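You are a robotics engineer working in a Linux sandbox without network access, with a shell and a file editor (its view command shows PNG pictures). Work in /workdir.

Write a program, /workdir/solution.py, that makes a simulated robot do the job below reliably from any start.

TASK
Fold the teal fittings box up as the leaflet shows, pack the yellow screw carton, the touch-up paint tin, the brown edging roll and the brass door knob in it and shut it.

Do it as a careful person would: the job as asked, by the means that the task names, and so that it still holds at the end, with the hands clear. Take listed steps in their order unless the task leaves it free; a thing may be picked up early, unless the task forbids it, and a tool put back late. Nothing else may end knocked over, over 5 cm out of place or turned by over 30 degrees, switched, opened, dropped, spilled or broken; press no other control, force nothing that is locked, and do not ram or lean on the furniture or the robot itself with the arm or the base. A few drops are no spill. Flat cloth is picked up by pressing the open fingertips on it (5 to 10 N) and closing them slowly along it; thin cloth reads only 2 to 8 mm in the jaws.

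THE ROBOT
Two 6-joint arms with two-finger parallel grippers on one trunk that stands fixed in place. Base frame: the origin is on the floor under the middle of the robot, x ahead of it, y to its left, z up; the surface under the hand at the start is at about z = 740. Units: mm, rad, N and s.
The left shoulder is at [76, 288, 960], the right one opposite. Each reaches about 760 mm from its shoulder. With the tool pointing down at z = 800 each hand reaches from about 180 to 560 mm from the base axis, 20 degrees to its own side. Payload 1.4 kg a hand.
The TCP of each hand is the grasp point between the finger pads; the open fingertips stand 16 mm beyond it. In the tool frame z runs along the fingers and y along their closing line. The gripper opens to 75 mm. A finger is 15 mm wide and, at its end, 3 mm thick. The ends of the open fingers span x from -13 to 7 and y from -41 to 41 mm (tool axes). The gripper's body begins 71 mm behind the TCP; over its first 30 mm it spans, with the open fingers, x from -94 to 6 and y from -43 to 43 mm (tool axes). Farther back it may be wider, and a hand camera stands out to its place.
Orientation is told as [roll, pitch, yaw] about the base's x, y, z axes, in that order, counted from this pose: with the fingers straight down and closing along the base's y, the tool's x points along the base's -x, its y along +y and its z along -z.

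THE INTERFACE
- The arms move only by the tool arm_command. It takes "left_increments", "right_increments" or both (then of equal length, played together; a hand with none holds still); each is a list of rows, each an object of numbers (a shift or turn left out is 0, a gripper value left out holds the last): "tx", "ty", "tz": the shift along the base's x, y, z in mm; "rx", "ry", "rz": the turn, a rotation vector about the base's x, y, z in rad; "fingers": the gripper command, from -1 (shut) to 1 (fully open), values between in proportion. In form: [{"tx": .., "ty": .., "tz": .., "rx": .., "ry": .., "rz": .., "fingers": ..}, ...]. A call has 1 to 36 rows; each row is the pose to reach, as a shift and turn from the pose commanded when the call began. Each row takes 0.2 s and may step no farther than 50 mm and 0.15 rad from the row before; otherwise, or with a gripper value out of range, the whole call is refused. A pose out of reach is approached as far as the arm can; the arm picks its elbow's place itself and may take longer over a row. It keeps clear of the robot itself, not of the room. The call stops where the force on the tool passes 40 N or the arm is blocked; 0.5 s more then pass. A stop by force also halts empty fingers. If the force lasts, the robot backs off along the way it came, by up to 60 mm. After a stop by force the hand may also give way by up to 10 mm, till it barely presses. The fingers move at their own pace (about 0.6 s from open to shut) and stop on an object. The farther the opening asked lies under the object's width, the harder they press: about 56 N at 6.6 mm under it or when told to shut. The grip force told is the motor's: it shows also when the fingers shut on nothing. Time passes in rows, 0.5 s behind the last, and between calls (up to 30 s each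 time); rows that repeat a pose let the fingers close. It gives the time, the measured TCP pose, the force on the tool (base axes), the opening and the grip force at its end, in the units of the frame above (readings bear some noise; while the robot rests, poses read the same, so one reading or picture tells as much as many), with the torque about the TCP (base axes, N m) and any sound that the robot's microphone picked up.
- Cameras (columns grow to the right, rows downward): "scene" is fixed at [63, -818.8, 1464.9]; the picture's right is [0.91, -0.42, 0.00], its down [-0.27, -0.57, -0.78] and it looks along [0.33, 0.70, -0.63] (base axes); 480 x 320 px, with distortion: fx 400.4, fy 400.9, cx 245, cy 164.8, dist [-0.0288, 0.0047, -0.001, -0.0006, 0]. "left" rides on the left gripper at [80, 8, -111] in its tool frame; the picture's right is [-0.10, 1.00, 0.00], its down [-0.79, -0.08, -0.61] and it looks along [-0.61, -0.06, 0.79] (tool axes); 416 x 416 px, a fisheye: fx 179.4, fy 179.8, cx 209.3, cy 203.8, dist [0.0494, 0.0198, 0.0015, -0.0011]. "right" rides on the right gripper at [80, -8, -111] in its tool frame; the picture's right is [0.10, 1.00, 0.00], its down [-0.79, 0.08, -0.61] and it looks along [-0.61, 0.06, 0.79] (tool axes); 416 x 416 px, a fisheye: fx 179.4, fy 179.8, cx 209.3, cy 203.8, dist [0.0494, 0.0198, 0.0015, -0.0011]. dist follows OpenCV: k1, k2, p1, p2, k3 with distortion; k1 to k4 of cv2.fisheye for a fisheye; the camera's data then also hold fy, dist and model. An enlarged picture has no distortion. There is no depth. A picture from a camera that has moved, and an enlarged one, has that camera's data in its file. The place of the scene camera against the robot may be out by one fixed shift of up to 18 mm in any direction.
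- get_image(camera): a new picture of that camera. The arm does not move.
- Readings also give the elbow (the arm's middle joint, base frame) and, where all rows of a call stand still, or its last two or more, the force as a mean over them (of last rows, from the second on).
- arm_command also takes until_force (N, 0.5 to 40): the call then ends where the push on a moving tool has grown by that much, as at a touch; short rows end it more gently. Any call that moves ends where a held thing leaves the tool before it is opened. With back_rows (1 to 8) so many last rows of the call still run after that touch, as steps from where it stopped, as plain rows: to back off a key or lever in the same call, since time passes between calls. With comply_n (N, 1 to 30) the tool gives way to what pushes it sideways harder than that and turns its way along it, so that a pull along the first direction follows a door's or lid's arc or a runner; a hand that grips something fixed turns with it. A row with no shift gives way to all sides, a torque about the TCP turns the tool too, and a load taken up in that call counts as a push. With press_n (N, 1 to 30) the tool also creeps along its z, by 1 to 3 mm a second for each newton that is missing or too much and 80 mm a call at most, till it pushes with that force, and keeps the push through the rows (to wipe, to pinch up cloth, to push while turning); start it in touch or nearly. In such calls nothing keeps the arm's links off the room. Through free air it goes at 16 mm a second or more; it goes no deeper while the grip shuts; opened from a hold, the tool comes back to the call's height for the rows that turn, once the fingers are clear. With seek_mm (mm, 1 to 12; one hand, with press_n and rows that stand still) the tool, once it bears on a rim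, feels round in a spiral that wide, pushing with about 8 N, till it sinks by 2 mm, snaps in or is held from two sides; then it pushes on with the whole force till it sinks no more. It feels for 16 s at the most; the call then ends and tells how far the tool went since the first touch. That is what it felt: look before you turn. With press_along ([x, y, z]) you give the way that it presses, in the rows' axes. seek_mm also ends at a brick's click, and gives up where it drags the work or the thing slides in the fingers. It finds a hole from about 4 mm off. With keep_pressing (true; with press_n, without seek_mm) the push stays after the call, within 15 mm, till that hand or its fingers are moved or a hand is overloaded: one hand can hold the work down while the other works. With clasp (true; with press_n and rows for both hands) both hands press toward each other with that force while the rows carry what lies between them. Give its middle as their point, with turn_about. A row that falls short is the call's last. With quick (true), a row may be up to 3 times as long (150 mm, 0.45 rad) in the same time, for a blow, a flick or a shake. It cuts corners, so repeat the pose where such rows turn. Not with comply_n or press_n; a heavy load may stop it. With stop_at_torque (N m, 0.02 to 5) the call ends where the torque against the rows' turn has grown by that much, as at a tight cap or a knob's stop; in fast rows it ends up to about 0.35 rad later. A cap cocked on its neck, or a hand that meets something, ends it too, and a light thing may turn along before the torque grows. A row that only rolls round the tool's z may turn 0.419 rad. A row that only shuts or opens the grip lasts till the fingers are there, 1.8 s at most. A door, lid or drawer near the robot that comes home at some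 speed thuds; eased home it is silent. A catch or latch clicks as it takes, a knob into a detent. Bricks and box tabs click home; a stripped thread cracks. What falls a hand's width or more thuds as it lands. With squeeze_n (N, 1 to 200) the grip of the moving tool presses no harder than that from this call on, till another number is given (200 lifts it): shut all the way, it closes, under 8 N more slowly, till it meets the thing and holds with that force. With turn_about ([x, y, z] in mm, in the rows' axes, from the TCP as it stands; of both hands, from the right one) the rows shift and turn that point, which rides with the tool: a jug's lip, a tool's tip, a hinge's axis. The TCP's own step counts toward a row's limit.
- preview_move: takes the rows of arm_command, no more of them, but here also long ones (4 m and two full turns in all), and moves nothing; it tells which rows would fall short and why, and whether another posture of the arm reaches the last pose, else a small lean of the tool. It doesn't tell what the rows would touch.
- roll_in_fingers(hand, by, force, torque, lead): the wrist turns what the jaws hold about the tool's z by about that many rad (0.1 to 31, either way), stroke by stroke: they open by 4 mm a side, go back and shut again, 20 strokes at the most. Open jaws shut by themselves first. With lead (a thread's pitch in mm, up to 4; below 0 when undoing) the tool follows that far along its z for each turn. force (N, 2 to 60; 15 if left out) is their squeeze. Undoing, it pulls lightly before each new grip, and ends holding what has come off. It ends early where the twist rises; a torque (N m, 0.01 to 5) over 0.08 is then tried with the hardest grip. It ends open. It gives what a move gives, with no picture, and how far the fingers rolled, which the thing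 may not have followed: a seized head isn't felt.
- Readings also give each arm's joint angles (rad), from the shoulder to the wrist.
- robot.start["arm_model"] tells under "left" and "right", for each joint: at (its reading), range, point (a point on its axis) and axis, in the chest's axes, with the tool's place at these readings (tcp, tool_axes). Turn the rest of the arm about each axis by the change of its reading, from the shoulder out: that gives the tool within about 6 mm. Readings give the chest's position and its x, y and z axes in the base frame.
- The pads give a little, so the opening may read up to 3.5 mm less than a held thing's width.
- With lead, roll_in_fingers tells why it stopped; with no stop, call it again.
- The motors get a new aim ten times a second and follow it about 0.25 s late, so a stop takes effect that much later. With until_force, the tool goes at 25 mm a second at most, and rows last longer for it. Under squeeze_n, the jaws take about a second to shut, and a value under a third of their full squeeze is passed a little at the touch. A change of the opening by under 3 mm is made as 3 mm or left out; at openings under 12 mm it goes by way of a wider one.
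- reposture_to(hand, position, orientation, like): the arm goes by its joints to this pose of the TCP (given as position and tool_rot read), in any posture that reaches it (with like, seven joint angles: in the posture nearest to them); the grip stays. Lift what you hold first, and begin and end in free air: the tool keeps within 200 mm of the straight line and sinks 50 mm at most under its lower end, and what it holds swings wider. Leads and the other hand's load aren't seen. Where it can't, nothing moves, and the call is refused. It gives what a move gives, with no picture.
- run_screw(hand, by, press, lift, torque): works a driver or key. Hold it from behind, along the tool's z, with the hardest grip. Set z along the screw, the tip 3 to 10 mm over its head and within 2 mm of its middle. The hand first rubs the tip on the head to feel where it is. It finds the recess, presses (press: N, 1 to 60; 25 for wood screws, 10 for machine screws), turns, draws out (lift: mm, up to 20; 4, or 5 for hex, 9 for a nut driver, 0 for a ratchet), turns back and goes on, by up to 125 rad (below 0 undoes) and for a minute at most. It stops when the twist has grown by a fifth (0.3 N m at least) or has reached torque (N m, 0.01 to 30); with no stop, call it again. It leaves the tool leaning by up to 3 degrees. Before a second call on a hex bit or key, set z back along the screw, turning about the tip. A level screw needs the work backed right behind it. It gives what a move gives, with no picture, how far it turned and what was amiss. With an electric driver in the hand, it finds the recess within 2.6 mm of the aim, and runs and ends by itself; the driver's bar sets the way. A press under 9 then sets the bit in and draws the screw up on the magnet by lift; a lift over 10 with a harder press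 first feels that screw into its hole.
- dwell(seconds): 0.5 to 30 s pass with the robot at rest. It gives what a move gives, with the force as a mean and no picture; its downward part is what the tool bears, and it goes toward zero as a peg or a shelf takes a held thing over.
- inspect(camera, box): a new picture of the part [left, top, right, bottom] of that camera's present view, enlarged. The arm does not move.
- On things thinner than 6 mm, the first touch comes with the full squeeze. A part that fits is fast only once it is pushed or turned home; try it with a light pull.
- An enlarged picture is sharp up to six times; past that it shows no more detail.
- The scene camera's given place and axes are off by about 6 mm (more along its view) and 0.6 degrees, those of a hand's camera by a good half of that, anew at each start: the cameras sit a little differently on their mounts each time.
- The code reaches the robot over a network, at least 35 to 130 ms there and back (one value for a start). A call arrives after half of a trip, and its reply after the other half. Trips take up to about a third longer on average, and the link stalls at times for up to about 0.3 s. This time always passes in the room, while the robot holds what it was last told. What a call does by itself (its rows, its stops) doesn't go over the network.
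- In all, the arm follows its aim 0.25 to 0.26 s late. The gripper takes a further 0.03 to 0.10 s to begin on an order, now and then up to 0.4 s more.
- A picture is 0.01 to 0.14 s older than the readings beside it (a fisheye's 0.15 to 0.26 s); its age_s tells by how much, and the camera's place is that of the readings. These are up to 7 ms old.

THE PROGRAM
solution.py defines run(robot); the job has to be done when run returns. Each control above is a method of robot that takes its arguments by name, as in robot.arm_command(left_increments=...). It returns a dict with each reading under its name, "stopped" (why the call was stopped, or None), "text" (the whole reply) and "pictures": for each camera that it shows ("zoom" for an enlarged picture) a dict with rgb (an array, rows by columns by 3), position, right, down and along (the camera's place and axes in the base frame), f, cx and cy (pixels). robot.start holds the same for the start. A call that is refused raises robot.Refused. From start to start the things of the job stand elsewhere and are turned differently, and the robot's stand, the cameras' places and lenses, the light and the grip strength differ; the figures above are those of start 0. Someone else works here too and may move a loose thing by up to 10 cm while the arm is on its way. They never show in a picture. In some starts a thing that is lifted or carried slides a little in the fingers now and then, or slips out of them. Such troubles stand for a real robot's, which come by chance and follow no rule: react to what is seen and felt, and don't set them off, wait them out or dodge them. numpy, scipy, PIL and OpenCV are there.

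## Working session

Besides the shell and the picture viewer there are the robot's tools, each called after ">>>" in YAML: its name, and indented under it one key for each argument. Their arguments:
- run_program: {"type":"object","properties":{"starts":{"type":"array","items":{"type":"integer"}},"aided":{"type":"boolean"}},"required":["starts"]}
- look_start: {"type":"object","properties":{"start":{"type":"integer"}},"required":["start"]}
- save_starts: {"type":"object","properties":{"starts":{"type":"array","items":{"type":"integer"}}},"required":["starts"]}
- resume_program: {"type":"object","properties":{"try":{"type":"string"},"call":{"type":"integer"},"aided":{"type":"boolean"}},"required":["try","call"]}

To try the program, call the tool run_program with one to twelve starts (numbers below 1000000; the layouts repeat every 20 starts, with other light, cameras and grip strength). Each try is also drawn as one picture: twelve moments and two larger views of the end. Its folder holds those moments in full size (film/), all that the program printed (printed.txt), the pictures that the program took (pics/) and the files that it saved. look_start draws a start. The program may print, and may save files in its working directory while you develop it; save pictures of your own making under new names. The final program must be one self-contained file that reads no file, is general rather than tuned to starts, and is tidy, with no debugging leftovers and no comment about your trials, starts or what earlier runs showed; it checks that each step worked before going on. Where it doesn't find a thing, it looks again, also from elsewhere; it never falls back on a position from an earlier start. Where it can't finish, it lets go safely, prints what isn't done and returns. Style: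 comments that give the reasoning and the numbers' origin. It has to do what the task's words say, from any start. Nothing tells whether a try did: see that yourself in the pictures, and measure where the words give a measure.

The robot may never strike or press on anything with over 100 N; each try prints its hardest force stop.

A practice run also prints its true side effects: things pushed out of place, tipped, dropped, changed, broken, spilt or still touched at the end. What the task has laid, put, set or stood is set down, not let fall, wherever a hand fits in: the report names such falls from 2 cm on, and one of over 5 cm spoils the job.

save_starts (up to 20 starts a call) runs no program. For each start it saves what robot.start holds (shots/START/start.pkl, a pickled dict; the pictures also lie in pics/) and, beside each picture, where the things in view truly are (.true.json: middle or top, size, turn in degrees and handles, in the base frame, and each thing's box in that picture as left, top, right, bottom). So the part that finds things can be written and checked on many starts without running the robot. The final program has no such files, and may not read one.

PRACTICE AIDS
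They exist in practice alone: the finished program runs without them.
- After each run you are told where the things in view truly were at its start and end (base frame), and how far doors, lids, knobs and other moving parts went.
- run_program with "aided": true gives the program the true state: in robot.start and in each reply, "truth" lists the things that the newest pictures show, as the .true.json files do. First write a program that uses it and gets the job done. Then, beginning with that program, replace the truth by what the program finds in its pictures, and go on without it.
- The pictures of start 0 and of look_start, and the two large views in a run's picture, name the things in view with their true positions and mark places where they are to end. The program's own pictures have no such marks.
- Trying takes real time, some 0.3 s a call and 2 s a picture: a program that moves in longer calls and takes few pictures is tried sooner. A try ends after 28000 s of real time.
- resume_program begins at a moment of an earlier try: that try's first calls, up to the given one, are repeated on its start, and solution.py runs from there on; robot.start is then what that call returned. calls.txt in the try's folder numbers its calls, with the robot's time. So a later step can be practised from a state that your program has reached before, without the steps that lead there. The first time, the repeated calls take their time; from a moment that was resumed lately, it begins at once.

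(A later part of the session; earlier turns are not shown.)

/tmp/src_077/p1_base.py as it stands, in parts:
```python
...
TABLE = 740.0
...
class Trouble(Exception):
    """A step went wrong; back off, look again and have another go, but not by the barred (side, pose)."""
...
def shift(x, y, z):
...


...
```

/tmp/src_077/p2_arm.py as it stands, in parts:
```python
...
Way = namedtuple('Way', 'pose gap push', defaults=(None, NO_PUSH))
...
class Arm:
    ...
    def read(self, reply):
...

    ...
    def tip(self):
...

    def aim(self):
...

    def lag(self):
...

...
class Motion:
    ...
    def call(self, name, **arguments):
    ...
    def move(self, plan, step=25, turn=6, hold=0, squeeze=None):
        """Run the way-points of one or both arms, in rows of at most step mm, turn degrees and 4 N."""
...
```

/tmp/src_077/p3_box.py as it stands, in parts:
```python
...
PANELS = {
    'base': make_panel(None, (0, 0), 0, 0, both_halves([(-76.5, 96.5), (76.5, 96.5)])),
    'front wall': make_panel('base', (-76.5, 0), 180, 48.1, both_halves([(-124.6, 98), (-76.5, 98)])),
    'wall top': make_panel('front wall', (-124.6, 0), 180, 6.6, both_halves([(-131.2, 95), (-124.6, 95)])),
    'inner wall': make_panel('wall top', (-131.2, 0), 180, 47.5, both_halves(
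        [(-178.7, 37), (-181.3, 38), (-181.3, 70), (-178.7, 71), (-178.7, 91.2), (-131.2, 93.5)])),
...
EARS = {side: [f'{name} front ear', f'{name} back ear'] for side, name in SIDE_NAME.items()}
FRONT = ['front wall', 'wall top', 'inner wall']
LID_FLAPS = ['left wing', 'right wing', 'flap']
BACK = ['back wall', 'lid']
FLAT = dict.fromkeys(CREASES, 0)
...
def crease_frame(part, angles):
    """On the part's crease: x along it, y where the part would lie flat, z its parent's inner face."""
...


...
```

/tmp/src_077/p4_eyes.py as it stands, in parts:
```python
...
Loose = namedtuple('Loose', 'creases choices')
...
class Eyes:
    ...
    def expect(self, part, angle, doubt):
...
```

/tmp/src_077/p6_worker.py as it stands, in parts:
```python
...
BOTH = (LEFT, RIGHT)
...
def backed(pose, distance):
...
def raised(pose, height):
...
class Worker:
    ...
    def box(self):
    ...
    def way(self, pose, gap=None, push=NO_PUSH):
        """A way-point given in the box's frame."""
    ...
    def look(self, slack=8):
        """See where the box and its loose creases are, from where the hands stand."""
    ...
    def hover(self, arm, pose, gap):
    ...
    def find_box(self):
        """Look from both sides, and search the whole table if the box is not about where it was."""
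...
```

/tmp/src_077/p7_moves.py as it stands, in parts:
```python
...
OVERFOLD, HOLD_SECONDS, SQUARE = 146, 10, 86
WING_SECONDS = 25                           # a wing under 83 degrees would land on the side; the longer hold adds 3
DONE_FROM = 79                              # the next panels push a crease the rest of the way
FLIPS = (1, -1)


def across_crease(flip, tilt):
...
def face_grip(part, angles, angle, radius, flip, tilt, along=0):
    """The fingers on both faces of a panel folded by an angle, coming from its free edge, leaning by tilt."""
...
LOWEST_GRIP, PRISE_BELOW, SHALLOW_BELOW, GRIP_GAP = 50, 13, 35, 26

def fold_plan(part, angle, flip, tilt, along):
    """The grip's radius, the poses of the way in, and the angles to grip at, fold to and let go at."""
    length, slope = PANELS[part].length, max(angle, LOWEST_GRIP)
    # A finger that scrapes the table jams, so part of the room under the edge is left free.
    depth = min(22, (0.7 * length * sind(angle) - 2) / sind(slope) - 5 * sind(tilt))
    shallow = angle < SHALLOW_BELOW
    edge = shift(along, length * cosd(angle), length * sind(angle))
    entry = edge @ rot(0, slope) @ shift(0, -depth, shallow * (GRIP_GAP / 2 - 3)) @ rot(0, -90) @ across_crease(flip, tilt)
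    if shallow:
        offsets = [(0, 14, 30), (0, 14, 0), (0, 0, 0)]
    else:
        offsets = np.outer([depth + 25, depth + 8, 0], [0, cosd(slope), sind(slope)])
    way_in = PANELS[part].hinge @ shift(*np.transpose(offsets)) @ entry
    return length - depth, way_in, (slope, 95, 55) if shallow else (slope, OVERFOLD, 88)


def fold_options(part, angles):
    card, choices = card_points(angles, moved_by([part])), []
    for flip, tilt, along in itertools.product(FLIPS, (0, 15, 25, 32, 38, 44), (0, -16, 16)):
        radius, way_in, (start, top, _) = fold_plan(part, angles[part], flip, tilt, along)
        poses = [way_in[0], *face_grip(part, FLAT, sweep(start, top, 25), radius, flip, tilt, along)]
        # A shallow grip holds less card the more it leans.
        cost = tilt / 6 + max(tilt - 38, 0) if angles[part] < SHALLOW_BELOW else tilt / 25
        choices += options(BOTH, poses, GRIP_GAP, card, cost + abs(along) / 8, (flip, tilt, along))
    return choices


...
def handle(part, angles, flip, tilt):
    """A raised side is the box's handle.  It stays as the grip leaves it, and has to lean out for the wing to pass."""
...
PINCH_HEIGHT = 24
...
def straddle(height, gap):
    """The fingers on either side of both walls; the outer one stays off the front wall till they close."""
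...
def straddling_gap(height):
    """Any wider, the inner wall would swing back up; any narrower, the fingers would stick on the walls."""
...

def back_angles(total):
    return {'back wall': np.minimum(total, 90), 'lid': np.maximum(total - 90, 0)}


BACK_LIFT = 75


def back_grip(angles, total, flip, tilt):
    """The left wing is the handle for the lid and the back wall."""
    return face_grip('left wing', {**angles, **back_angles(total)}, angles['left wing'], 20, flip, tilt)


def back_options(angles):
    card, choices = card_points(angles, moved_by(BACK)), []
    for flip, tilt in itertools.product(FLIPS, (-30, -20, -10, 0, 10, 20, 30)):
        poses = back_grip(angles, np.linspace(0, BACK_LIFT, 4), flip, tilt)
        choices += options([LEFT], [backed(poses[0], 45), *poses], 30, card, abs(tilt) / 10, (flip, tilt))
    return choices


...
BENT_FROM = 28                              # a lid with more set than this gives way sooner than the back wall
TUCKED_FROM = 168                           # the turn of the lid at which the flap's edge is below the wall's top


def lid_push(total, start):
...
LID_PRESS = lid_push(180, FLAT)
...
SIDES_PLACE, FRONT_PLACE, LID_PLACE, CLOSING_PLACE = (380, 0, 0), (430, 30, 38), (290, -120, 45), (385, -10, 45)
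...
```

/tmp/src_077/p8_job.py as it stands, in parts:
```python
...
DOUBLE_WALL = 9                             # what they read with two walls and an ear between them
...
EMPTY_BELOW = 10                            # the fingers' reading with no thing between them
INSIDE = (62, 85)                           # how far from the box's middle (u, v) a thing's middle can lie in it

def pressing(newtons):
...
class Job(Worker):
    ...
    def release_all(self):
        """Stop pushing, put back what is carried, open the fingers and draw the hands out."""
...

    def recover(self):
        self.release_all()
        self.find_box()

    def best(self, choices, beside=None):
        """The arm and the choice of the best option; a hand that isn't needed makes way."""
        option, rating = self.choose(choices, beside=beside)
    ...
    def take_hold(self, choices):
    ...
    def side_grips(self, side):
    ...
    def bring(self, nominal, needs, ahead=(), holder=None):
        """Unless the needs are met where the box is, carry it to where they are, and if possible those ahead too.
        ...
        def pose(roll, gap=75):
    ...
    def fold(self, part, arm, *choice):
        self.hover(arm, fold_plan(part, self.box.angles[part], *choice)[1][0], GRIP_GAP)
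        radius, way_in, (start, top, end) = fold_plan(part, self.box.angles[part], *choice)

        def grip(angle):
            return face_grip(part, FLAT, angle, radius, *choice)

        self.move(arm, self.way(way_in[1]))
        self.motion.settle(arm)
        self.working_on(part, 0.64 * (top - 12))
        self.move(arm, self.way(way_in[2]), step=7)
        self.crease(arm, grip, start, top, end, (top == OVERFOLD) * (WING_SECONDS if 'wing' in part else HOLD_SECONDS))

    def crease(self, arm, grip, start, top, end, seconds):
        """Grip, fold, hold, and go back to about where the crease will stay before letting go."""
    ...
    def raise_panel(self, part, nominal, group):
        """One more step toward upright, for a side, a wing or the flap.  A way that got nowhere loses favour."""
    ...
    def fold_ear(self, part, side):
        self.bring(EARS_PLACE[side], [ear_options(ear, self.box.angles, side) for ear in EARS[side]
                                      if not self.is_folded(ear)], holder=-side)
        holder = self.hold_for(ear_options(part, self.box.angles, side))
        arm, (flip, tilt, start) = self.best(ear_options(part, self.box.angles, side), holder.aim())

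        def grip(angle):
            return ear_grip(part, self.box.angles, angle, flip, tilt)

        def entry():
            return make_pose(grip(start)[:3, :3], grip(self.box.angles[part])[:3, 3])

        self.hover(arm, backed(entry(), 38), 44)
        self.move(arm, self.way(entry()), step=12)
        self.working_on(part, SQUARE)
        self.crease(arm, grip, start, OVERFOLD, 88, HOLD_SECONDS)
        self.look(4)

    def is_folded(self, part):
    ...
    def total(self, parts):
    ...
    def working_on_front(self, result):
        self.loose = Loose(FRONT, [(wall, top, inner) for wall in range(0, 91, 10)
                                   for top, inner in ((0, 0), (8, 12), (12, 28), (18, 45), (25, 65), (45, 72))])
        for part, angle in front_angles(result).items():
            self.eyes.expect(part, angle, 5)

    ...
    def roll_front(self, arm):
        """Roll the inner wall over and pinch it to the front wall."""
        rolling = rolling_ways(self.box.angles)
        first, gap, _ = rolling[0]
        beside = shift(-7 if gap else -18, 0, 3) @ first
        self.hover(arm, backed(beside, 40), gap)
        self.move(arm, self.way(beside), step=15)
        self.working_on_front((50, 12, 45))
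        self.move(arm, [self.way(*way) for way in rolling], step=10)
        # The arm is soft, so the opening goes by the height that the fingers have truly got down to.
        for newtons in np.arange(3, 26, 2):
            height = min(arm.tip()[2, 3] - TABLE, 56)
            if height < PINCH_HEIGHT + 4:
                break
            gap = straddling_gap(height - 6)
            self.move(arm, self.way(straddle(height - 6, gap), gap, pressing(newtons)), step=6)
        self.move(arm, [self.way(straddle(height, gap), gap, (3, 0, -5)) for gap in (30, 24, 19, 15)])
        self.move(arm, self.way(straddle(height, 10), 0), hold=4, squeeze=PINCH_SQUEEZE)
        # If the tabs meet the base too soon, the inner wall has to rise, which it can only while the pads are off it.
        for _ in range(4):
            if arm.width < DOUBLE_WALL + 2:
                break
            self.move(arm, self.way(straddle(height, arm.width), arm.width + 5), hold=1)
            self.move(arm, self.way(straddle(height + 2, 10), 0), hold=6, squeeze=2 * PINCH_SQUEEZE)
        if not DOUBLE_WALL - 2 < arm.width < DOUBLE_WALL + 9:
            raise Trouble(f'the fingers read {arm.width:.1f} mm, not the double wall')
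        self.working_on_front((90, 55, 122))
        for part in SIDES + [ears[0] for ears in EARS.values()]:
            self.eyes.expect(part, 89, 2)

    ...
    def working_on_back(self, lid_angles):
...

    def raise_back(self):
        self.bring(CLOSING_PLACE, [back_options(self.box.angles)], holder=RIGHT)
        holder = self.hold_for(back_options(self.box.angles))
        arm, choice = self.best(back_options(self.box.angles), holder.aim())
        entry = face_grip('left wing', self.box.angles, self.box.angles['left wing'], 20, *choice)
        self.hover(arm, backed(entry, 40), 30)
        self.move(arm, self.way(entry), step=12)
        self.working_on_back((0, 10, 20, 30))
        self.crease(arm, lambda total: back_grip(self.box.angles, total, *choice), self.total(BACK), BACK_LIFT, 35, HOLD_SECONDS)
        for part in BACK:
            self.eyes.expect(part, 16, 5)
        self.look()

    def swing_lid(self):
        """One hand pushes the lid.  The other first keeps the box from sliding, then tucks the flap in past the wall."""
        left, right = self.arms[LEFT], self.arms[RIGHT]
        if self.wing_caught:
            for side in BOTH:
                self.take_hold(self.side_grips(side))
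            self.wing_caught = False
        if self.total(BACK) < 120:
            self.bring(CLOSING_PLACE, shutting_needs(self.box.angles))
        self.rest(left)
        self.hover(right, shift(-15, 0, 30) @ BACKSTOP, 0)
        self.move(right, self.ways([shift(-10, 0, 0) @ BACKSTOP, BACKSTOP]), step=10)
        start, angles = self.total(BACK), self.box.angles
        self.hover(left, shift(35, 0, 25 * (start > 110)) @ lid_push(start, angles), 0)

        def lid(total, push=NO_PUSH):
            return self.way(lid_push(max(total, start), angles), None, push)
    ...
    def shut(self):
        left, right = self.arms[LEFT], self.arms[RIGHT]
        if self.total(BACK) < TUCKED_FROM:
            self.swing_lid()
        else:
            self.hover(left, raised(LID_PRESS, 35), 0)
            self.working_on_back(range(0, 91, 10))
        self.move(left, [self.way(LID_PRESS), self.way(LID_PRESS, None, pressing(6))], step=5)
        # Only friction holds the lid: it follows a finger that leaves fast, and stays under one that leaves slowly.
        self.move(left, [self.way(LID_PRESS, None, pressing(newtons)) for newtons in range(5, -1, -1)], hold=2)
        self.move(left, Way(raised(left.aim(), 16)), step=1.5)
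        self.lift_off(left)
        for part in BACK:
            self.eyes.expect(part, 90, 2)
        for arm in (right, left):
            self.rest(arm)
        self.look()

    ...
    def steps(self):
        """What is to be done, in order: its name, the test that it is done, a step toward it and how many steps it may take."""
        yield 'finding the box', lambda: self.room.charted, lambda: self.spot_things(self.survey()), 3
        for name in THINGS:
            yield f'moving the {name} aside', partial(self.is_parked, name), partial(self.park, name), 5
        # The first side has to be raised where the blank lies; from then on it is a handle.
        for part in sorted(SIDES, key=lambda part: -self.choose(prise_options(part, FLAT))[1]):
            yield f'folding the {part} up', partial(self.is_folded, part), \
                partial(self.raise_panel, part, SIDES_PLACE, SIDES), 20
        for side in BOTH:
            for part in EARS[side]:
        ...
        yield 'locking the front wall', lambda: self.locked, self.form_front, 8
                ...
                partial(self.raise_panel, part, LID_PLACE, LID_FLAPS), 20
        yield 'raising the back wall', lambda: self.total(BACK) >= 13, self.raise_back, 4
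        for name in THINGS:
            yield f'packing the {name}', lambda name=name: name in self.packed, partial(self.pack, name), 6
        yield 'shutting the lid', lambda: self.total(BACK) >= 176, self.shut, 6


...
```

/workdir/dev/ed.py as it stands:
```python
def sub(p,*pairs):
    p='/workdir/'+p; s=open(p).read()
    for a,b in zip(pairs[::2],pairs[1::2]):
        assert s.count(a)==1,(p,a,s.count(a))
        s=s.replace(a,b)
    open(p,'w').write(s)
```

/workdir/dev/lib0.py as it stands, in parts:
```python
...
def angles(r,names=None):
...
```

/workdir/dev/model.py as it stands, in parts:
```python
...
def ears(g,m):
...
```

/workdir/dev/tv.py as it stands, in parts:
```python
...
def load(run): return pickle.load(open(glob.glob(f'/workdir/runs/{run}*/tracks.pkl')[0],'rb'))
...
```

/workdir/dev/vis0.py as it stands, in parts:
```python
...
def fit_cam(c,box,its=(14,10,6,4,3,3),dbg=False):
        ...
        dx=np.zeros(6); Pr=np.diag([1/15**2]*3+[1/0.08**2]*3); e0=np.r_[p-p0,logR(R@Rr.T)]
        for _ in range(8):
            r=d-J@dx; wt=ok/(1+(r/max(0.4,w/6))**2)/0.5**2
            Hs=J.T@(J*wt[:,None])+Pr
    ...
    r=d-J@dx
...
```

```bash
cd /workdir; python3 - <<'E'
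exec(open('dev/ed.py').read())
sub('src/p7_moves.py',
"""DONE_FROM = 79                              # the next panels push a crease the rest of the way
""","""DONE_FROM = 79                              # the next panels push a crease the rest of the way
KNOCKED_BELOW = 82.5                        # the back wall jams under an ear that is more open, and a wing on its side
RAISED_FROM = 13                            # of the back wall and the lid together: a finger gets under the lid's edge
""",
'''def fold_plan(part, angle, flip, tilt, along):
    """The grip's radius, the poses of the way in, and the angles to grip at, fold to and let go at."""
    length, slope = PANELS[part].length, max(angle, LOWEST_GRIP)
''','''def resting(angles):
    """Till the back wall is raised, the table keeps it and the lid flatter than the pictures can tell."""
    return angles if sum(map(angles.get, BACK)) >= RAISED_FROM else {**angles, **dict.fromkeys(BACK, 0)}


def fold_plan(part, angles, flip, tilt, along):
    """The grip's radius, the poses of the way in, and the angles to grip at, fold to and let go at."""
    angle = angles[part]
    length, slope = PANELS[part].length, max(angle, LOWEST_GRIP)
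''',
"way_in = PANELS[part].hinge @ shift(","way_in = crease_frame(part, resting(angles)) @ shift(",
"fold_plan(part, angles[part], flip, tilt, along)\n        poses = [way_in[0], *face_grip(part, FLAT, sweep",
"fold_plan(part, angles, flip, tilt, along)\n        poses = [way_in[0], *face_grip(part, resting(angles), sweep",
'''def back_angles(total):
    return {'back wall': np.minimum(total, 90), 'lid': np.maximum(total - 90, 0)}


BACK_LIFT = 75


def back_grip(angles, total, flip, tilt):
    """The left wing is the handle for the lid and the back wall."""
    return face_grip('left wing', {**angles, **back_angles(total)}, angles['left wing'], 20, flip, tilt)
''','''# The angles of the back wall and the lid when held in the fold and when let go.
BACK_TOP, BACK_END = np.array([(75, 0), (35, 0)])


def back_start(angles):
    return np.array([angles[part] for part in BACK])


def back_grip(angles, numbers, flip, tilt):
    """The left wing is the handle.  It is held a little beyond its own angle, so that the pull does not open it."""
    return face_grip('left wing', {**angles, **dict(zip(BACK, np.transpose(numbers)))}, angles['left wing'] + 10,
                     20, flip, tilt)
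''',
"np.linspace(0, BACK_LIFT, 4)","np.linspace(back_start(angles), BACK_TOP, 4)")
sub('src/p8_job.py',
"""        self.hover(arm, fold_plan(part, self.box.angles[part], *choice)[1][0], GRIP_GAP)
        radius, way_in, (start, top, end) = fold_plan(part, self.box.angles[part], *choice)

        def grip(angle):
            return face_grip(part, FLAT, angle, radius, *choice)
""","""        self.hover(arm, fold_plan(part, self.box.angles, *choice)[1][0], GRIP_GAP)
        radius, way_in, (start, top, end) = fold_plan(part, self.box.angles, *choice)

        def grip(angle):
            return face_grip(part, resting(self.box.angles), angle, radius, *choice)
""",
"""                                      if not self.is_folded(ear)], holder=-side)""",
"""                                      if ear == part or not self.is_folded(ear)], holder=-side)""",
"""    def recover(self):
        self.release_all()
        self.find_box()
""","""    def recover(self):
        self.release_all()
        if self.total(FRONT) > 20 and not self.locked:      # till it is locked, it may spring back at any time
            self.loose = LOOSE_FRONT
        self.find_box()
""",
"""        self.loose = Loose(FRONT, [(wall, top, inner) for wall in range(0, 91, 10)
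                                   for top, inner in ((0, 0), (8, 12), (12, 28), (18, 45), (25, 65), (45, 72))])
""","""        self.loose = LOOSE_FRONT
""",
"""INSIDE = (62, 85) ""","""LOOSE_FRONT = Loose(FRONT, [(wall, top, inner) for wall in range(0, 91, 10) for top, inner in
                            ((0, 0), (8, 12), (12, 28), (18, 45), (25, 65), (55, 33), (50, 65), (72, 100))])
INSIDE = (62, 85) """,
"""        self.move(arm, [self.way(*way) for way in rolling], step=10)
        # The arm is soft, so the opening goes by the height that the fingers have truly got down to.
        for newtons in np.arange(3, 26, 2):
            height = min(arm.tip()[2, 3] - TABLE, 56)
            if height < PINCH_HEIGHT + 4:
                break
            gap = straddling_gap(height - 6)
            self.move(arm, self.way(straddle(height - 6, gap), gap, pressing(newtons)), step=6)
""","""        self.move(arm, [self.way(*way) for way in rolling], step=10)
        # A finger that has stuck near the crease has no leverage; lifted, it slides on to its place.
        if arm.lag() @ self.box.pose[:3, 0] < -3:
            last, gap, push = rolling[-1]
            self.move(arm, [self.way(raised(last, 12), gap, push), self.way(last, gap, push)], step=6)
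        # The arm is soft, so the opening goes by the height that the fingers have truly got down to.
        for newtons in np.arange(3, 24, 2):
            height = min(arm.tip()[2, 3] - TABLE, 56)
            if height < PINCH_HEIGHT + 4:
                break
            gap = straddling_gap(height - 6)
            self.move(arm, self.way(straddle(height - 6, gap), gap, pressing(newtons)), step=6)
        else:
            raise Trouble('the fingers are stuck on top of the wall')
""",
"""        for _ in range(4):
            if arm.width < DOUBLE_WALL + 2:""","""        for _ in range(8):
            if arm.width < DOUBLE_WALL + 2:""",
"""    def raise_back(self):
        self.bring(""","""    def raise_back(self):
        for side, (_, ear) in EARS.items():
            if self.box.angles[ear] < KNOCKED_BELOW:
                self.fold_ear(ear, side)
        self.bring(""",
"""        entry = face_grip('left wing', self.box.angles, self.box.angles['left wing'], 20, *choice)
        self.hover(arm, backed(entry, 40), 30)
        self.move(arm, self.way(entry), step=12)
        self.working_on_back((0, 10, 20, 30))
        self.crease(arm, lambda total: back_grip(self.box.angles, total, *choice), self.total(BACK), BACK_LIFT, 35, HOLD_SECONDS)
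        for part in BACK:
            self.eyes.expect(part, 16, 5)
        self.look()
""","""
        def grip(numbers):
            return back_grip(self.box.angles, numbers, *choice)

        self.hover(arm, backed(grip(back_start(self.box.angles)), 40), 30)
        start = back_start(self.box.angles)
        self.move(arm, self.way(grip(start)), step=12)
        self.working_on_back(range(0, 41, 10))
        self.crease(arm, grip, start, BACK_TOP, BACK_END, HOLD_SECONDS)
        for part, angle in zip(BACK, (25, 7)):
            self.eyes.expect(part, angle, 5)
        self.look()

    def ready_lid(self):
        \"\"\"Put right what would keep the lid from swinging shut.\"\"\"
        wall, lid = back_start(self.box.angles)
        # A lid that is bent more than its wall gives way first, and its wings run into the ears.
        if wall < min(lid - 5, 35):
            self.raise_back()
        for part in LID_FLAPS[:2]:
            if self.box.angles[part] < KNOCKED_BELOW and self.total(BACK) < 120:
                self.raise_panel(part, CLOSING_PLACE, [])
        if self.wing_caught:
            for side in BOTH:
                self.take_hold(self.side_grips(side))
            self.wing_caught = False
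""",
"""        if self.wing_caught:
            for side in BOTH:
                self.take_hold(self.side_grips(side))
            self.wing_caught = False
        if self.total(BACK) < 120:
""","""        if self.total(BACK) < 120:
""",
"""            self.swing_lid()
""","""            self.ready_lid()
            self.swing_lid()
""",
"""        # Only friction holds the lid: it follows a finger that leaves fast, and stays under one that leaves slowly.
        self.move(left, [self.way(LID_PRESS, None, pressing(newtons)) for newtons in range(5, -1, -1)], hold=2)
        self.move(left, Way(raised(left.aim(), 16)), step=1.5)
""","""        self.motion.call('dwell', seconds=HOLD_SECONDS)
        # Only friction holds the lid: it follows a finger that leaves fast, and stays under one that leaves slowly.
        # The first 2 mm take longest, as the joints' friction turns round there.
        self.move(left, [self.way(LID_PRESS, None, pressing(newtons)) for newtons in range(5, -1, -1)], hold=2)
        for rise, step in ((2, 0.1), (14, 1)):
            self.move(left, Way(raised(left.aim(), rise)), step=step)
""",
"self.total(BACK) >= 13,","self.total(BACK) >= RAISED_FROM,",
"lambda: self.total(BACK) >= 176,","lambda: self.total(BACK) >= SHUT_FROM,")
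sub('src/p7_moves.py',"""below the wall's top
""","""below the wall's top
SHUT_FROM = 177.8                           # a lid that lies flush is seen at 178 to 179, as its edge sinks out of sight
""")
E
sh src/build.sh "override=False,troubles=2,verbose=False,resume=('077_start153',281),stop='left wing'"; python3 -c "
import pickle; print([(n,w[:12]) for n,(w,_) in pickle.load(open('runs/077_start153/ck.pkl','rb')).items() if n>250])"; cat src/build.sh
```

```text
[(258, 'locking the '), (281, 'locking the '), (344, 'locking the '), (397, 'locking the '), (420, 'locking the '), (457, 'locking the '), (492, 'folding the '), (515, 'folding the '), (528, 'folding the '), (541, 'folding the '), (555, 'folding the '), (565, 'folding the '), (576, 'folding the '), (587, 'folding the '), (610, 'folding the '), (621, 'folding the '), (632, 'folding the '), (644, 'folding the '), (658, 'raising the '), (690, 'packing the '), (703, 'packing the '), (716, 'packing the '), (730, 'packing the '), (742, 'shutting the'), (774, 'shutting the'), (805, 'shutting the'), (845, 'shutting the'), (887, 'shutting the'), (929, 'shutting the')]
# sh src/build.sh            -> the final program;  sh src/build.sh "override=True" -> with the dev harness
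cd /workdir; cat src/p*.py > solution.py; [ $# -gt 0 ] && { cat dev/devlog.py; echo "CFG.update(dict($1))"; } >> solution.py; python3 -m py_compile solution.py
```

```bash
cd /workdir; python3 - <<'E'
exec(open('dev/ed.py').read())
sub('src/p8_job.py',
"""        if arm.lag() @ self.box.pose[:3, 0] < -3:
""","""        if not gap and arm.lag() @ self.box.pose[:3, 0] < -3:
""")
E
sh src/build.sh "override=False,troubles=2,verbose=False,resume=('077_start153',281),stop='left wing'"
```

```text
(no output)
```

>>> resume_program:
  try: "077_start153"
  call: 281
  aided: true

```text
start 153: the program ran to its end; ended at 646 s after 73 calls; force stops 0; side effects: none; picture: runs/078_start153/film.png
truly, at the start (base frame, mm): teal fittings box middle [414.0, -73.0, 741.0], turned -65.0 degrees; yellow screw carton middle [353.0, 244.0, 752.0], turned -155.0 degrees; teal fittings box inside top [416.0, -73.0, 743.0], turned -65.0 degrees; touch-up paint tin middle [451.0, 187.0, 755.0], turned -15.0 degrees; brown edging roll middle [510.0, -389.0, 751.0], turned 10.0 degrees; brass door knob middle [347.0, -271.0, 753.0], turned 161.0 degrees; teal fittings box left side middle [364.0, 36.0, 741.0], turned to 0.0 degrees (shut 90.0, open 0.0); teal fittings box left front ear middle [271.0, -7.0, 741.0], turned to -0.0 degrees (shut 90.0, open 0.0); teal fittings box left back ear middle [455.0, 78.0, 741.0], turned to 0.0 degrees (shut 90.0, open 0.0); teal fittings box right front ear middle [372.0, -226.0, 741.0], turned to -0.0 degrees (shut 90.0, open 0.0); teal fittings box inner wall middle [273.0, -138.0, 741.0], turned to -0.0 degrees (shut 90.0, open 0.0); teal fittings box wall top middle [298.0, -127.0, 741.0], turned to -0.0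 degrees (shut 90.0, open 0.0); teal fittings box front wall middle [323.0, -115.0, 741.0], turned to -0.0 degrees (shut 90.0, open 0.0); teal fittings box right side middle [465.0, -183.0, 741.0], turned to 0.0 degrees (shut 90.0, open 0.0); teal fittings box back wall middle [506.0, -31.0, 741.0], turned to -0.0 degrees (shut 90.0, open 0.0); teal fittings box left lid wing middle [549.0, 110.0, 741.0], turned to 0.0 degrees (shut 90.0, open 0.0)
truly, at the end (base frame, mm): teal fittings box middle [467.0, 42.0, 742.0], turned -47.0 degrees; yellow screw carton middle [350.0, 406.0, 752.0], turned -159.0 degrees; teal fittings box inside top [468.0, 43.0, 743.0], turned -47.0 degrees; touch-up paint tin middle [473.0, 409.0, 755.0], turned -8.0 degrees; brown edging roll middle [510.0, -389.0, 751.0], turned 10.0 degrees; brass door knob middle [344.0, -393.0, 753.0], turned 139.0 degrees; teal fittings box wall top middle [414.0, -8.0, 790.0], turned to 90.6 degrees (shut 90.0, open 0.0); teal fittings box inner wall middle [416.0, -5.0, 766.0], turned to 88.6 degrees (shut 90.0, open 0.0); teal fittings box front wall middle [411.0, -10.0, 766.0], turned to 89.4 degrees (shut 90.0, open 0.0); teal fittings box right side middle [533.0, -28.0, 766.0], turned to 89.2 degrees (shut 90.0, open 0.0); teal fittings box left side middle [401.0, 113.0, 766.0], turned to 89.2 degrees (shut 90.0, open 0.0); teal fittings box right back ear middle [570.0, 43.0, 766.0], turned to 85.9 degrees (shut 90.0, open 0.0); teal fittings box left back ear middle [474.0, 145.0, 766.0], turned to 85.7 degrees (shut 90.0, open 0.0); teal fittings box back wall middle [541.0, 111.0, 742.0], turned to -0.1 degrees (shut 90.0, open 0.0); teal fittings box right lid wing middle [688.0,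 98.0, 742.0], turned to 1.0 degrees (shut 90.0, open 0.0); teal fittings box left lid wing middle [537.0, 259.0, 742.0], turned to 0.9 degrees (shut 90.0, open 0.0)
truly, parts that move: teal fittings box left side turns from 90 (shut) to 0 (open) degrees: 0 at the start, 0 to 142.6 on the way, 89.2 at the end; teal fittings box left front ear turns from 90 (shut) to 0 (open) degrees: -0 at the start, -13.5 to 145 on the way, 89.6 at the end; teal fittings box left back ear turns from 90 (shut) to 0 (open) degrees: 0 at the start, -13.8 to 144.7 on the way, 85.7 at the end; teal fittings box right front ear turns from 90 (shut) to 0 (open) degrees: -0 at the start, -14.4 to 145.1 on the way, 89.6 at the end; teal fittings box inner wall turns from 90 (shut) to 0 (open) degrees: -0 at the start, -0 to 110.4 on the way, 88.6 at the end; teal fittings box wall top turns from 90 (shut) to 0 (open) degrees: -0 at the start, -0 to 97.4 on the way, 90.6 at the end; teal fittings box front wall turns from 90 (shut) to 0 (open) degrees: -0 at the start, -0.4 to 91.6 on the way, 89.4 at the end; teal fittings box right side turns from 90 (shut) to 0 (open) degrees: 0 at the start, 0 to 143 on the way, 89.2 at the end
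locking the front wall: the fingers are stuck on top of the wall
halted
calls 354 real 245 sim 646.0 {'arm_c': '59,218', 'get_i': '12,20', 'inspe': '2,2'} truth fw89.4 wt90.6 iw88.6 bw-0.1 lid0.0 flap0.0 ls89.2 lfe89.6 lbe85.7 lw0.9 rs89.2 rfe89.6 rbe85.9 rw1.0
```

```bash
cd /workdir; grep -v ' l 3[4-6],2[4-6]' runs/078_start153/full.txt | sed 's/roll_front<lock_front<form_front//' | cut -c1-130 | head -75
```

```text
281 -- locking the front wall None
282 travel<travel<rest r -403,-267,120 lag 2,3,-0 F 1,2,-0 w74.9 
283 let_go<travel<hover l -14,101,83 lag 2,1,-0 F 0,-1,-2 w74.9 
285 see glance<hover<press OK 87,2 at 459,28,38 by -1,-1,0 err 5,-9,-1
289 travel<travel<hover r -192,-75,77 lag 1,1,1 F 3,-2,-1 w0.0 
290 see glance<hover<roll_front OK 173,9 at 460,30,38 by 1,2,0 err 6,-7,-1
291  l 33,24,3 lag 1,2,0 F -0,0,16 w0.0 
291  r -180,-61,41 lag -0,1,-2 F 1,-1,0 w0.0 
292  l 33,24,3 lag 2,2,0 F 0,3,16 w0.0 fw91.6 wt39.7 iw28.1
292  r -66,-65,61 lag -19,-0,5 F 3,-1,8 w49.4 fw91.6 wt39.7 iw28.1
293  l 33,24,3 lag 2,2,0 F -0,3,17 w0.0 fw91.6 wt46.1 iw26.7
293  r -65,-66,62 lag -18,1,2 F -4,1,8 w49.4 fw91.6 wt46.1 iw26.7
294  l 33,24,3 lag 2,2,0 F -0,4,17 w0.0 fw91.6 wt57.5 iw26.9
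294  r -65,-66,50 lag -15,1,9 F -1,-0,10 w46.3 fw91.6 wt57.5 iw26.9
295  l 33,24,3 lag 2,2,-0 F -1,4,17 w0.0 fw91.6 wt58.0 iw28.3
295  r -65,-66,50 lag -15,1,8 F -0,-0,10 w46.1 fw91.6 wt58.0 iw28.3
296  l 33,24,3 lag 2,2,-0 F -1,3,17 w0.0 fw91.5 wt58.7 iw29.1
296  r -65,-66,50 lag -15,1,7 F -1,1,12 w46.1 fw91.5 wt58.7 iw29.1
297  l 33,24,3 lag 2,2,-0 F -1,4,17 w0.0 fw91.5 wt59.3 iw29.5
297  r -65,-66,50 lag -16,1,6 F -7,2,14 w46.1 fw91.5 wt59.3 iw29.5
298  l 33,24,3 lag 2,2,-0 F -0,4,17 w0.0 fw91.5 wt59.9 iw29.5
298  r -65,-66,50 lag -16,0,6 F -3,1,16 w46.3 fw91.5 wt59.9 iw29.5
299  l 33,24,3 lag 2,2,-0 F 0,4,16 w0.0 fw91.5 wt60.4 iw29.5
299  r -65,-66,50 lag -16,-0,6 F 1,-0,19 w46.1 fw91.5 wt60.4 iw29.5
300  l 33,24,3 lag 2,2,-0 F -1,4,17 w0.0 fw91.4 wt61.0 iw29.5
300  r -65,-66,50 lag -16,-0,5 F -4,1,20 w46.1 fw91.4 wt61.0 iw29.5
301  l 33,24,3 lag 2,2,-0 F -1,4,16 w0.0 fw91.4 wt62.0 iw29.5
301  r -65,-66,49 lag -16,1,5 F -9,1,22 w46.1 fw91.4 wt62.0 iw29.5
302  l 33,24,3 lag 2,2,-0 F -1,4,17 w0.0 fw91.3 wt62.9 iw29.5
302  r -65,-66,48 lag -17,-0,5 F -1,-0,24 w46.1 fw91.3 wt62.9 iw29.5
303  l 33,24,3 lag 2,2,-0 F 0,3,17 w0.0 fw91.2 wt63.9 iw29.5
303  r -65,-66,47 lag -16,-1,6 F -8,2,26 w46.1 fw91.2 wt63.9 iw29.5
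304  l 33,24,3 lag 2,2,-0 F -2,3,16 w0.0 fw91.1 wt65.0 iw29.5
304  r -65,-66,47 lag -18,0,4 F -3,0,27 w46.1 fw91.1 wt65.0 iw29.5
304 TROUBLE locking the front wall the fingers are stuck on top of the wall
305 release_all<recover l 33,24,3 lag 2,2,-0 F -0,4,17 w0.0 fw82.2 wt44.0 iw16.5
305 release_all<recover r -81,-77,84 lag -6,3,1 F -4,2,-2 w66.2 fw82.2 wt44.0 iw16.5
306 release_all<recover l 40,52,60 lag -2,-2,-1 F -1,-1,-2 w19.9 fw78.7 wt44.9 iw16.9
307 travel<travel<rest r -404,-267,120 lag 1,2,-1 F 1,4,0 w74.9 fw52.2 wt36.1 iw14.6
308 travel<travel<rest l 131,406,120 lag 0,-0,2 F -1,-1,-1 w74.9 wt36.1 iw14.6
311 travel<travel<find_box l 57,-16,172 lag -1,0,-3 F -3,4,-2 w74.9 fw52.2 wt36.1 iw14.6
313 travel<travel<rest l 131,406,120 lag 0,-0,-2 F 3,1,-1 w74.9 wt36.1 iw14.6
315 travel<travel<find_box r 28,-0,171 lag -2,2,-3 F -6,-0,-2 w74.9 fw52.2 wt36.1 iw14.6
317 travel<travel<rest r -404,-267,120 lag -1,4,1 F 1,4,1 w74.9 wt36.1 iw14.6
317 see find_box<recover OK 661,2 at 471,34,42 by 11,4,4 err 5,-8,-1 fw 54/52.2 wt 18/36.1* iw 33/14.6*
317 -- locking the front wall 592.3
319 see glance<hover<press OK 86,1 at 471,35,42 by -0,0,0 err 5,-7,-1 wt 18/36.1* iw 34/14.6*
323 travel<travel<hover r -127,-80,120 lag 3,0,-0 F 1,0,-2 w0.0 
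324 see glance<hover<roll_front OK 155,0 at 470,34,42 by -1,-1,0 err 4,-8,-1 wt 18/36.0* iw 34/14.6*
325  r -119,-66,83 lag -0,0,-1 F 1,-1,2 w0.0 
326  r -66,-65,61 lag 5,-1,-8 F 10,-2,2 w49.0 fw89.3 wt68.7 iw27.1
327  r -65,-66,47 lag 6,-0,1 F 1,1,5 w46.1 fw89.4 wt73.5 iw28.6
328  r -65,-66,42 lag 5,-0,-5 F 5,-2,5 w45.8 fw90.6 wt87.5 iw28.9
329  r -66,-66,32 lag 6,-1,-8 F 0,0,4 w40.1 fw89.7 wt97.4 iw35.0
330  r -70,-66,23 lag 4,-1,-1 F 3,-1,3 w18.0 fw90.4 wt83.3 iw79.3
331  r -73,-66,23 lag 5,-1,-0 F 4,-1,-2 w17.3 fw89.0 wt83.5 iw81.1
332  r -69,-67,24 lag 2,-0,-1 F -1,1,-0 w22.8 fw88.2 wt83.7 iw73.7
333  r -73,-66,25 lag 4,-0,-1 F 2,-1,-2 w13.4 fw90.5 wt72.0 iw98.3
334  r -72,-66,24 lag 3,-1,0 F -6,2,2 w18.7 fw88.5 wt76.4 iw86.8
335  r -73,-66,25 lag 1,-1,-1 F -5,1,-2 w8.6 fw90.0 wt69.7 iw110.4
337 travel<travel<hover l -71,68,80 lag 0,-2,-1 F 1,1,3 w0.0 fw90.0 wt69.7 iw110.3
338 see glance<hover<press OK 70,1 at 472,33,42 by 2,-1,0 err 5,-9,-1 wt 55/69.7*
339 press<lock_front<form_front l -70,68,62 lag -1,0,-3 F 2,-2,1 w0.0 fw90.0 wt69.7 iw110.4
340 settle<press<lock_front l -70,67,61 lag 1,2,-3 F 1,-2,-2 w0.0 fw90.0 wt69.7 iw110.4
341 settle<press<lock_front l -70,68,61 lag -1,-0,1 F 0,-0,-3 w0.0 fw90.0 wt69.7 iw110.4
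342 press<lock_front<form_front l -70,68,54 lag -0,4,-4 F 0,1,27 w0.0 fw90.0 wt70.1 iw110.0
343 lock_front<form_front<stepped l -70,68,54 lag 0,4,-6 F 0,1,25 w0.0 fw89.5 wt90.2 iw89.0
343 lock_front<form_front<stepped r -73,-64,25 lag 1,-2,-0 F -2,0,-1 w14.6 fw89.5 wt90.2 iw89.0
343 !! lock_front<form_front<stepped ['heard: click, click']
343 ['heard: click, click']
344 lock_front<form_front<stepped l -70,68,54 lag 0,4,-6 F 1,1,26 w0.0 fw89.4 wt90.4 iw88.7
344 lock_front<form_front<stepped r -73,-64,95 lag -2,-1,-2 F 0,1,-2 w29.5 fw89.4 wt90.4 iw88.7
345 lift_off<lock_front<form_front l -70,71,119 lag 1,-0,0 F -1,0,-2 w0.0 fw89.4 wt90.5 iw88.7
346 travel<travel<hover l -67,68,77 lag -1,2,-3 F -0,-2,1 w0.0 fw89.4 wt90.5 iw88.7
347 see glance<hover<press OK 82,0 at 473,33,42 by 1,-0,0 err 6,-9,-1 wt 55/90.5* iw 122/88.7*
```

```bash
cd /workdir; python3 - <<'E'
exec(open('dev/ed.py').read())
sub('src/p8_job.py',
"""        # A finger that has stuck near the crease has no leverage; lifted, it slides on to its place.
        if not gap and arm.lag() @ self.box.pose[:3, 0] < -3:
            last, gap, push = rolling[-1]
            self.move(arm, [self.way(raised(last, 12), gap, push), self.way(last, gap, push)], step=6)
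""","""        # There it has no leverage.  The creases keep some of the turn, so the next go starts from higher up.
        if arm.lag() @ self.box.pose[:3, 0] < -11:
            raise Trouble('the finger has stuck near the crease')
""")
E
for r in 077_start154 072_start134; do echo $r; awk '/-- moving the edging/{f=1} /-- moving the door|-- folding/{f=0} f' runs/$r/full.txt | cut -c1-150; done; grep -h -E "TROUBLE" runs/07[0-7]_*/full.txt runs/071_*/full.txt | cut -d' ' -f3- | cut -c1-100 | sort | uniq -c | sort -rn
```

```text
077_start154
67 -- moving the edging roll aside 119.2
68 travel<travel<rest l 87,401,120 lag 1,-1,0 F -4,-1,1 w75.0 
69 travel<travel<pick r -75,-314,74 lag 1,2,-4 F -2,1,0 w75.0 
70 pinpoint sighting<locate<pick 595,-247,0 off 1,-1 0.39
71 pick<park<stepped r -74,-314,41 lag 0,2,-1 F 2,-2,2 w75.0 
72 pick<park<stepped r -74,-315,9 lag -0,2,0 F -5,2,3 w75.0 
73 pick<park<stepped r -74,-315,9 lag -3,1,-6 F -4,1,0 w0.0 
73 TROUBLE moving the edging roll aside the fingers read 0.0 mm, not its width
74 release_all<recover r -95,-302,62 lag -2,1,-2 F 6,-3,-1 w19.9 
75 travel<travel<rest r -413,-299,120 lag -1,2,-1 F 1,-5,-1 w74.8 
78 travel<travel<find_box l 58,-15,172 lag 1,-4,0 F 0,0,1 w75.0 
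80 travel<travel<rest l 87,401,120 lag -0,1,-1 F 4,1,-1 w75.0 
82 travel<travel<find_box r 28,-2,171 lag -0,2,-1 F -6,-1,-0 w74.8 
84 travel<travel<rest r -413,-299,120 lag -1,1,-2 F 0,-4,-0 w74.8 
84 see find_box<recover OK 862,0 at 472,53,36 by -0,0,-0 err -3,-7,-1
84 -- moving the edging roll aside 155.6
85 travel<travel<pick r -74,-316,74 lag -2,2,-2 F -4,2,1 w74.8 
86 pinpoint sighting<locate<pick 571,-246,0 off -24,1 0.06
86 TROUBLE moving the edging roll aside it is not where it should be
87 release_all<recover r -86,-307,105 lag -2,0,-2 F 6,-4,1 w74.8 
88 travel<travel<rest r -412,-299,120 lag -0,2,1 F 0,-6,-1 w74.8 
91 travel<travel<find_box l 58,-15,172 lag -1,-3,1 F -3,5,-2 w75.0 
93 travel<travel<rest l 87,401,120 lag -1,1,-1 F 2,1,-1 w75.0 
95 travel<travel<find_box r 28,-2,171 lag 1,3,-1 F -5,-1,-1 w74.8 
97 travel<travel<rest r -412,-299,120 lag -2,1,0 F 1,-2,-1 w74.8 
97 see find_box<recover OK 860,0 at 472,53,36 by 0,-0,0 err -3,-7,-1
97 -- moving the edging roll aside 181.2
98 travel<travel<tour r -272,-153,190 lag 1,0,-0 F 2,-2,1 w74.8 
100 travel<travel<tour r -144,-146,160 lag -2,-2,0 F -5,1,-1 w74.8 
102 travel<travel<tour r -167,-265,160 lag -0,-1,-1 F 3,-2,1 w74.8 
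104 travel<travel<tour r -224,-224,160 lag -0,1,-2 F -2,2,-1 w74.8 
106 travel<travel<tour r -334,-343,160 lag -0,1,-1 F -3,3,-1 w74.8 
108 travel<travel<rest r -413,-299,120 lag -1,2,-2 F 0,-1,1 w74.8 
108 -- moving the edging roll aside 200.9
109 travel<travel<pick r -116,-287,74 lag 2,-0,-4 F -0,0,2 w74.8 
110 pinpoint sighting<locate<pick 544,-250,0 off 0,-2 0.41
111 pick<park<stepped r -117,-288,41 lag 1,1,-1 F 3,-1,0 w74.8 
112 pick<park<stepped r -118,-288,9 lag 0,0,-1 F 0,0,2 w74.8 
113 pick<park<stepped r -118,-288,9 lag -2,0,-5 F -2,1,2 w53.1 
114 park<stepped r -224,-397,18 lag -1,3,-4 F -3,4,-0 w53.1 
115 settle<put<park r -225,-396,18 lag 0,-1,-0 F 2,-1,-2 w53.1 
116 put<park<stepped r -224,-396,9 lag -0,0,-1 F 0,0,1 w53.1 
117 put<park<stepped r -224,-396,79 lag -1,-0,-1 F 3,-2,-3 w75.0 
118 pinpoint sighting<locate<park 524,-399,0 off 4,1 0.41
072_start134
66 -- moving the edging roll aside 122.2
67 travel<travel<rest l 87,401,120 lag -0,-0,-0 F -6,-3,1 w75.1 
68 travel<travel<pick r -74,-316,74 lag 3,2,-2 F 4,-2,2 w75.1 
69 pinpoint sighting<locate<pick 596,-247,0 off 0,0 0.35
70 pick<park<stepped r -74,-315,41 lag 1,2,-0 F 2,-1,2 w75.1 
71 pick<park<stepped r -74,-315,9 lag 1,2,-1 F -1,-0,2 w75.1 
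72 pick<park<stepped r -74,-315,9 lag -2,1,-5 F -4,2,-0 w37.1 
73 park<stepped r -225,-396,18 lag -1,1,-3 F 4,-4,-1 w0.3 
74 settle<put<park r -225,-396,18 lag 1,1,-0 F 6,-5,-2 w0.3 
75 put<park<stepped r -225,-396,9 lag 2,-1,3 F -1,0,1 w0.3 
75 TROUBLE moving the edging roll aside it has slipped out of the fingers
77 release_all<recover r -237,-383,62 lag -0,1,1 F 4,-3,-1 w20.3 
78 travel<travel<rest r -413,-298,120 lag -1,3,-2 F 1,0,1 w75.1 
81 travel<travel<find_box l 58,-15,172 lag -2,-0,-2 F -2,7,-2 w75.1 
83 travel<travel<rest l 87,401,120 lag -1,0,0 F 3,1,-0 w75.1 
85 travel<travel<find_box r 28,-2,171 lag 0,2,-0 F -3,-0,0 w75.1 
87 travel<travel<rest r -413,-298,120 lag -1,1,0 F 1,-3,-0 w75.1 
87 see find_box<recover OK 844,1 at 473,53,36 by -0,0,-0 err -2,-7,-1
87 -- moving the edging roll aside 162.0
88 travel<travel<tour r -273,-153,190 lag -0,1,1 F 3,-1,1 w75.1 
90 travel<travel<tour r -145,-147,160 lag -0,-1,-1 F -4,0,-1 w75.1 
92 travel<travel<tour r -168,-265,160 lag -0,1,-1 F 3,-2,1 w75.1 
94 travel<travel<tour r -225,-224,160 lag -0,1,-2 F -2,2,-0 w75.1 
96 travel<travel<tour r -334,-343,160 lag 1,1,-1 F -1,1,0 w75.1 
98 travel<travel<rest r -413,-299,120 lag -0,1,-2 F 0,-0,2 w75.1 
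98 -- moving the edging roll aside 182.1
99 travel<travel<pick r -87,-396,74 lag -1,3,-2 F -2,2,2 w75.1 
100 pinpoint sighting<locate<pick 633,-318,0 off 1,1 0.34
101 pick<park<stepped r -85,-395,41 lag 0,1,0 F -3,2,3 w75.1 
102 pick<park<stepped r -85,-395,9 lag -1,2,-1 F 0,-1,2 w75.1 
103 pick<park<stepped r -85,-395,9 lag -1,1,-2 F -1,-0,3 w51.6 
104 park<stepped r -225,-396,18 lag -2,2,-2 F 4,-3,-3 w51.6 
105 settle<put<park r -225,-396,18 lag 1,-0,0 F 0,1,-2 w51.6 
106 put<park<stepped r -225,-397,9 lag -0,-0,-0 F 0,1,2 w51.6 
107 put<park<stepped r -225,-396,79 lag -1,0,-0 F 0,0,-2 w74.8 
108 pinpoint sighting<locate<park 522,-400,0 off 2,0 0.33
      6 shutting the lid a wing is caught on the side
      4 moving the edging roll aside it is not where it should be
      2 moving the paint tin aside it is not where it should be
      2 folding the right back ear in a pose was out of reach
      2 folding the left front ear in a pose was out of reach
      1 shutting the lid the flap is caught on the wall
      1 shutting the lid the box has moved
      1 shutting the lid the box does not look as expected
      1 raising the back wall the box does not look as expected
      1 packing the screw carton it is not where it should be
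      1 packing the door knob the fingers read 0.0 mm, not its width
      1 packing the door knob it is not where it should be
      1 moving the paint tin aside the fingers read 0.0 mm, not its width
      1 moving the edging roll aside the fingers read 0.0 mm, not its width
      1 moving the edging roll aside it has slipped out of the fingers
      1 locking the front wall the right fingers read 0.0 mm, not a card
      1 locking the front wall the box has moved
      1 locking the front wall stopped in row 1 (right hand): the force on the tool passed its limit at 40 N
      1 folding the left side up a pose was out of reach
```

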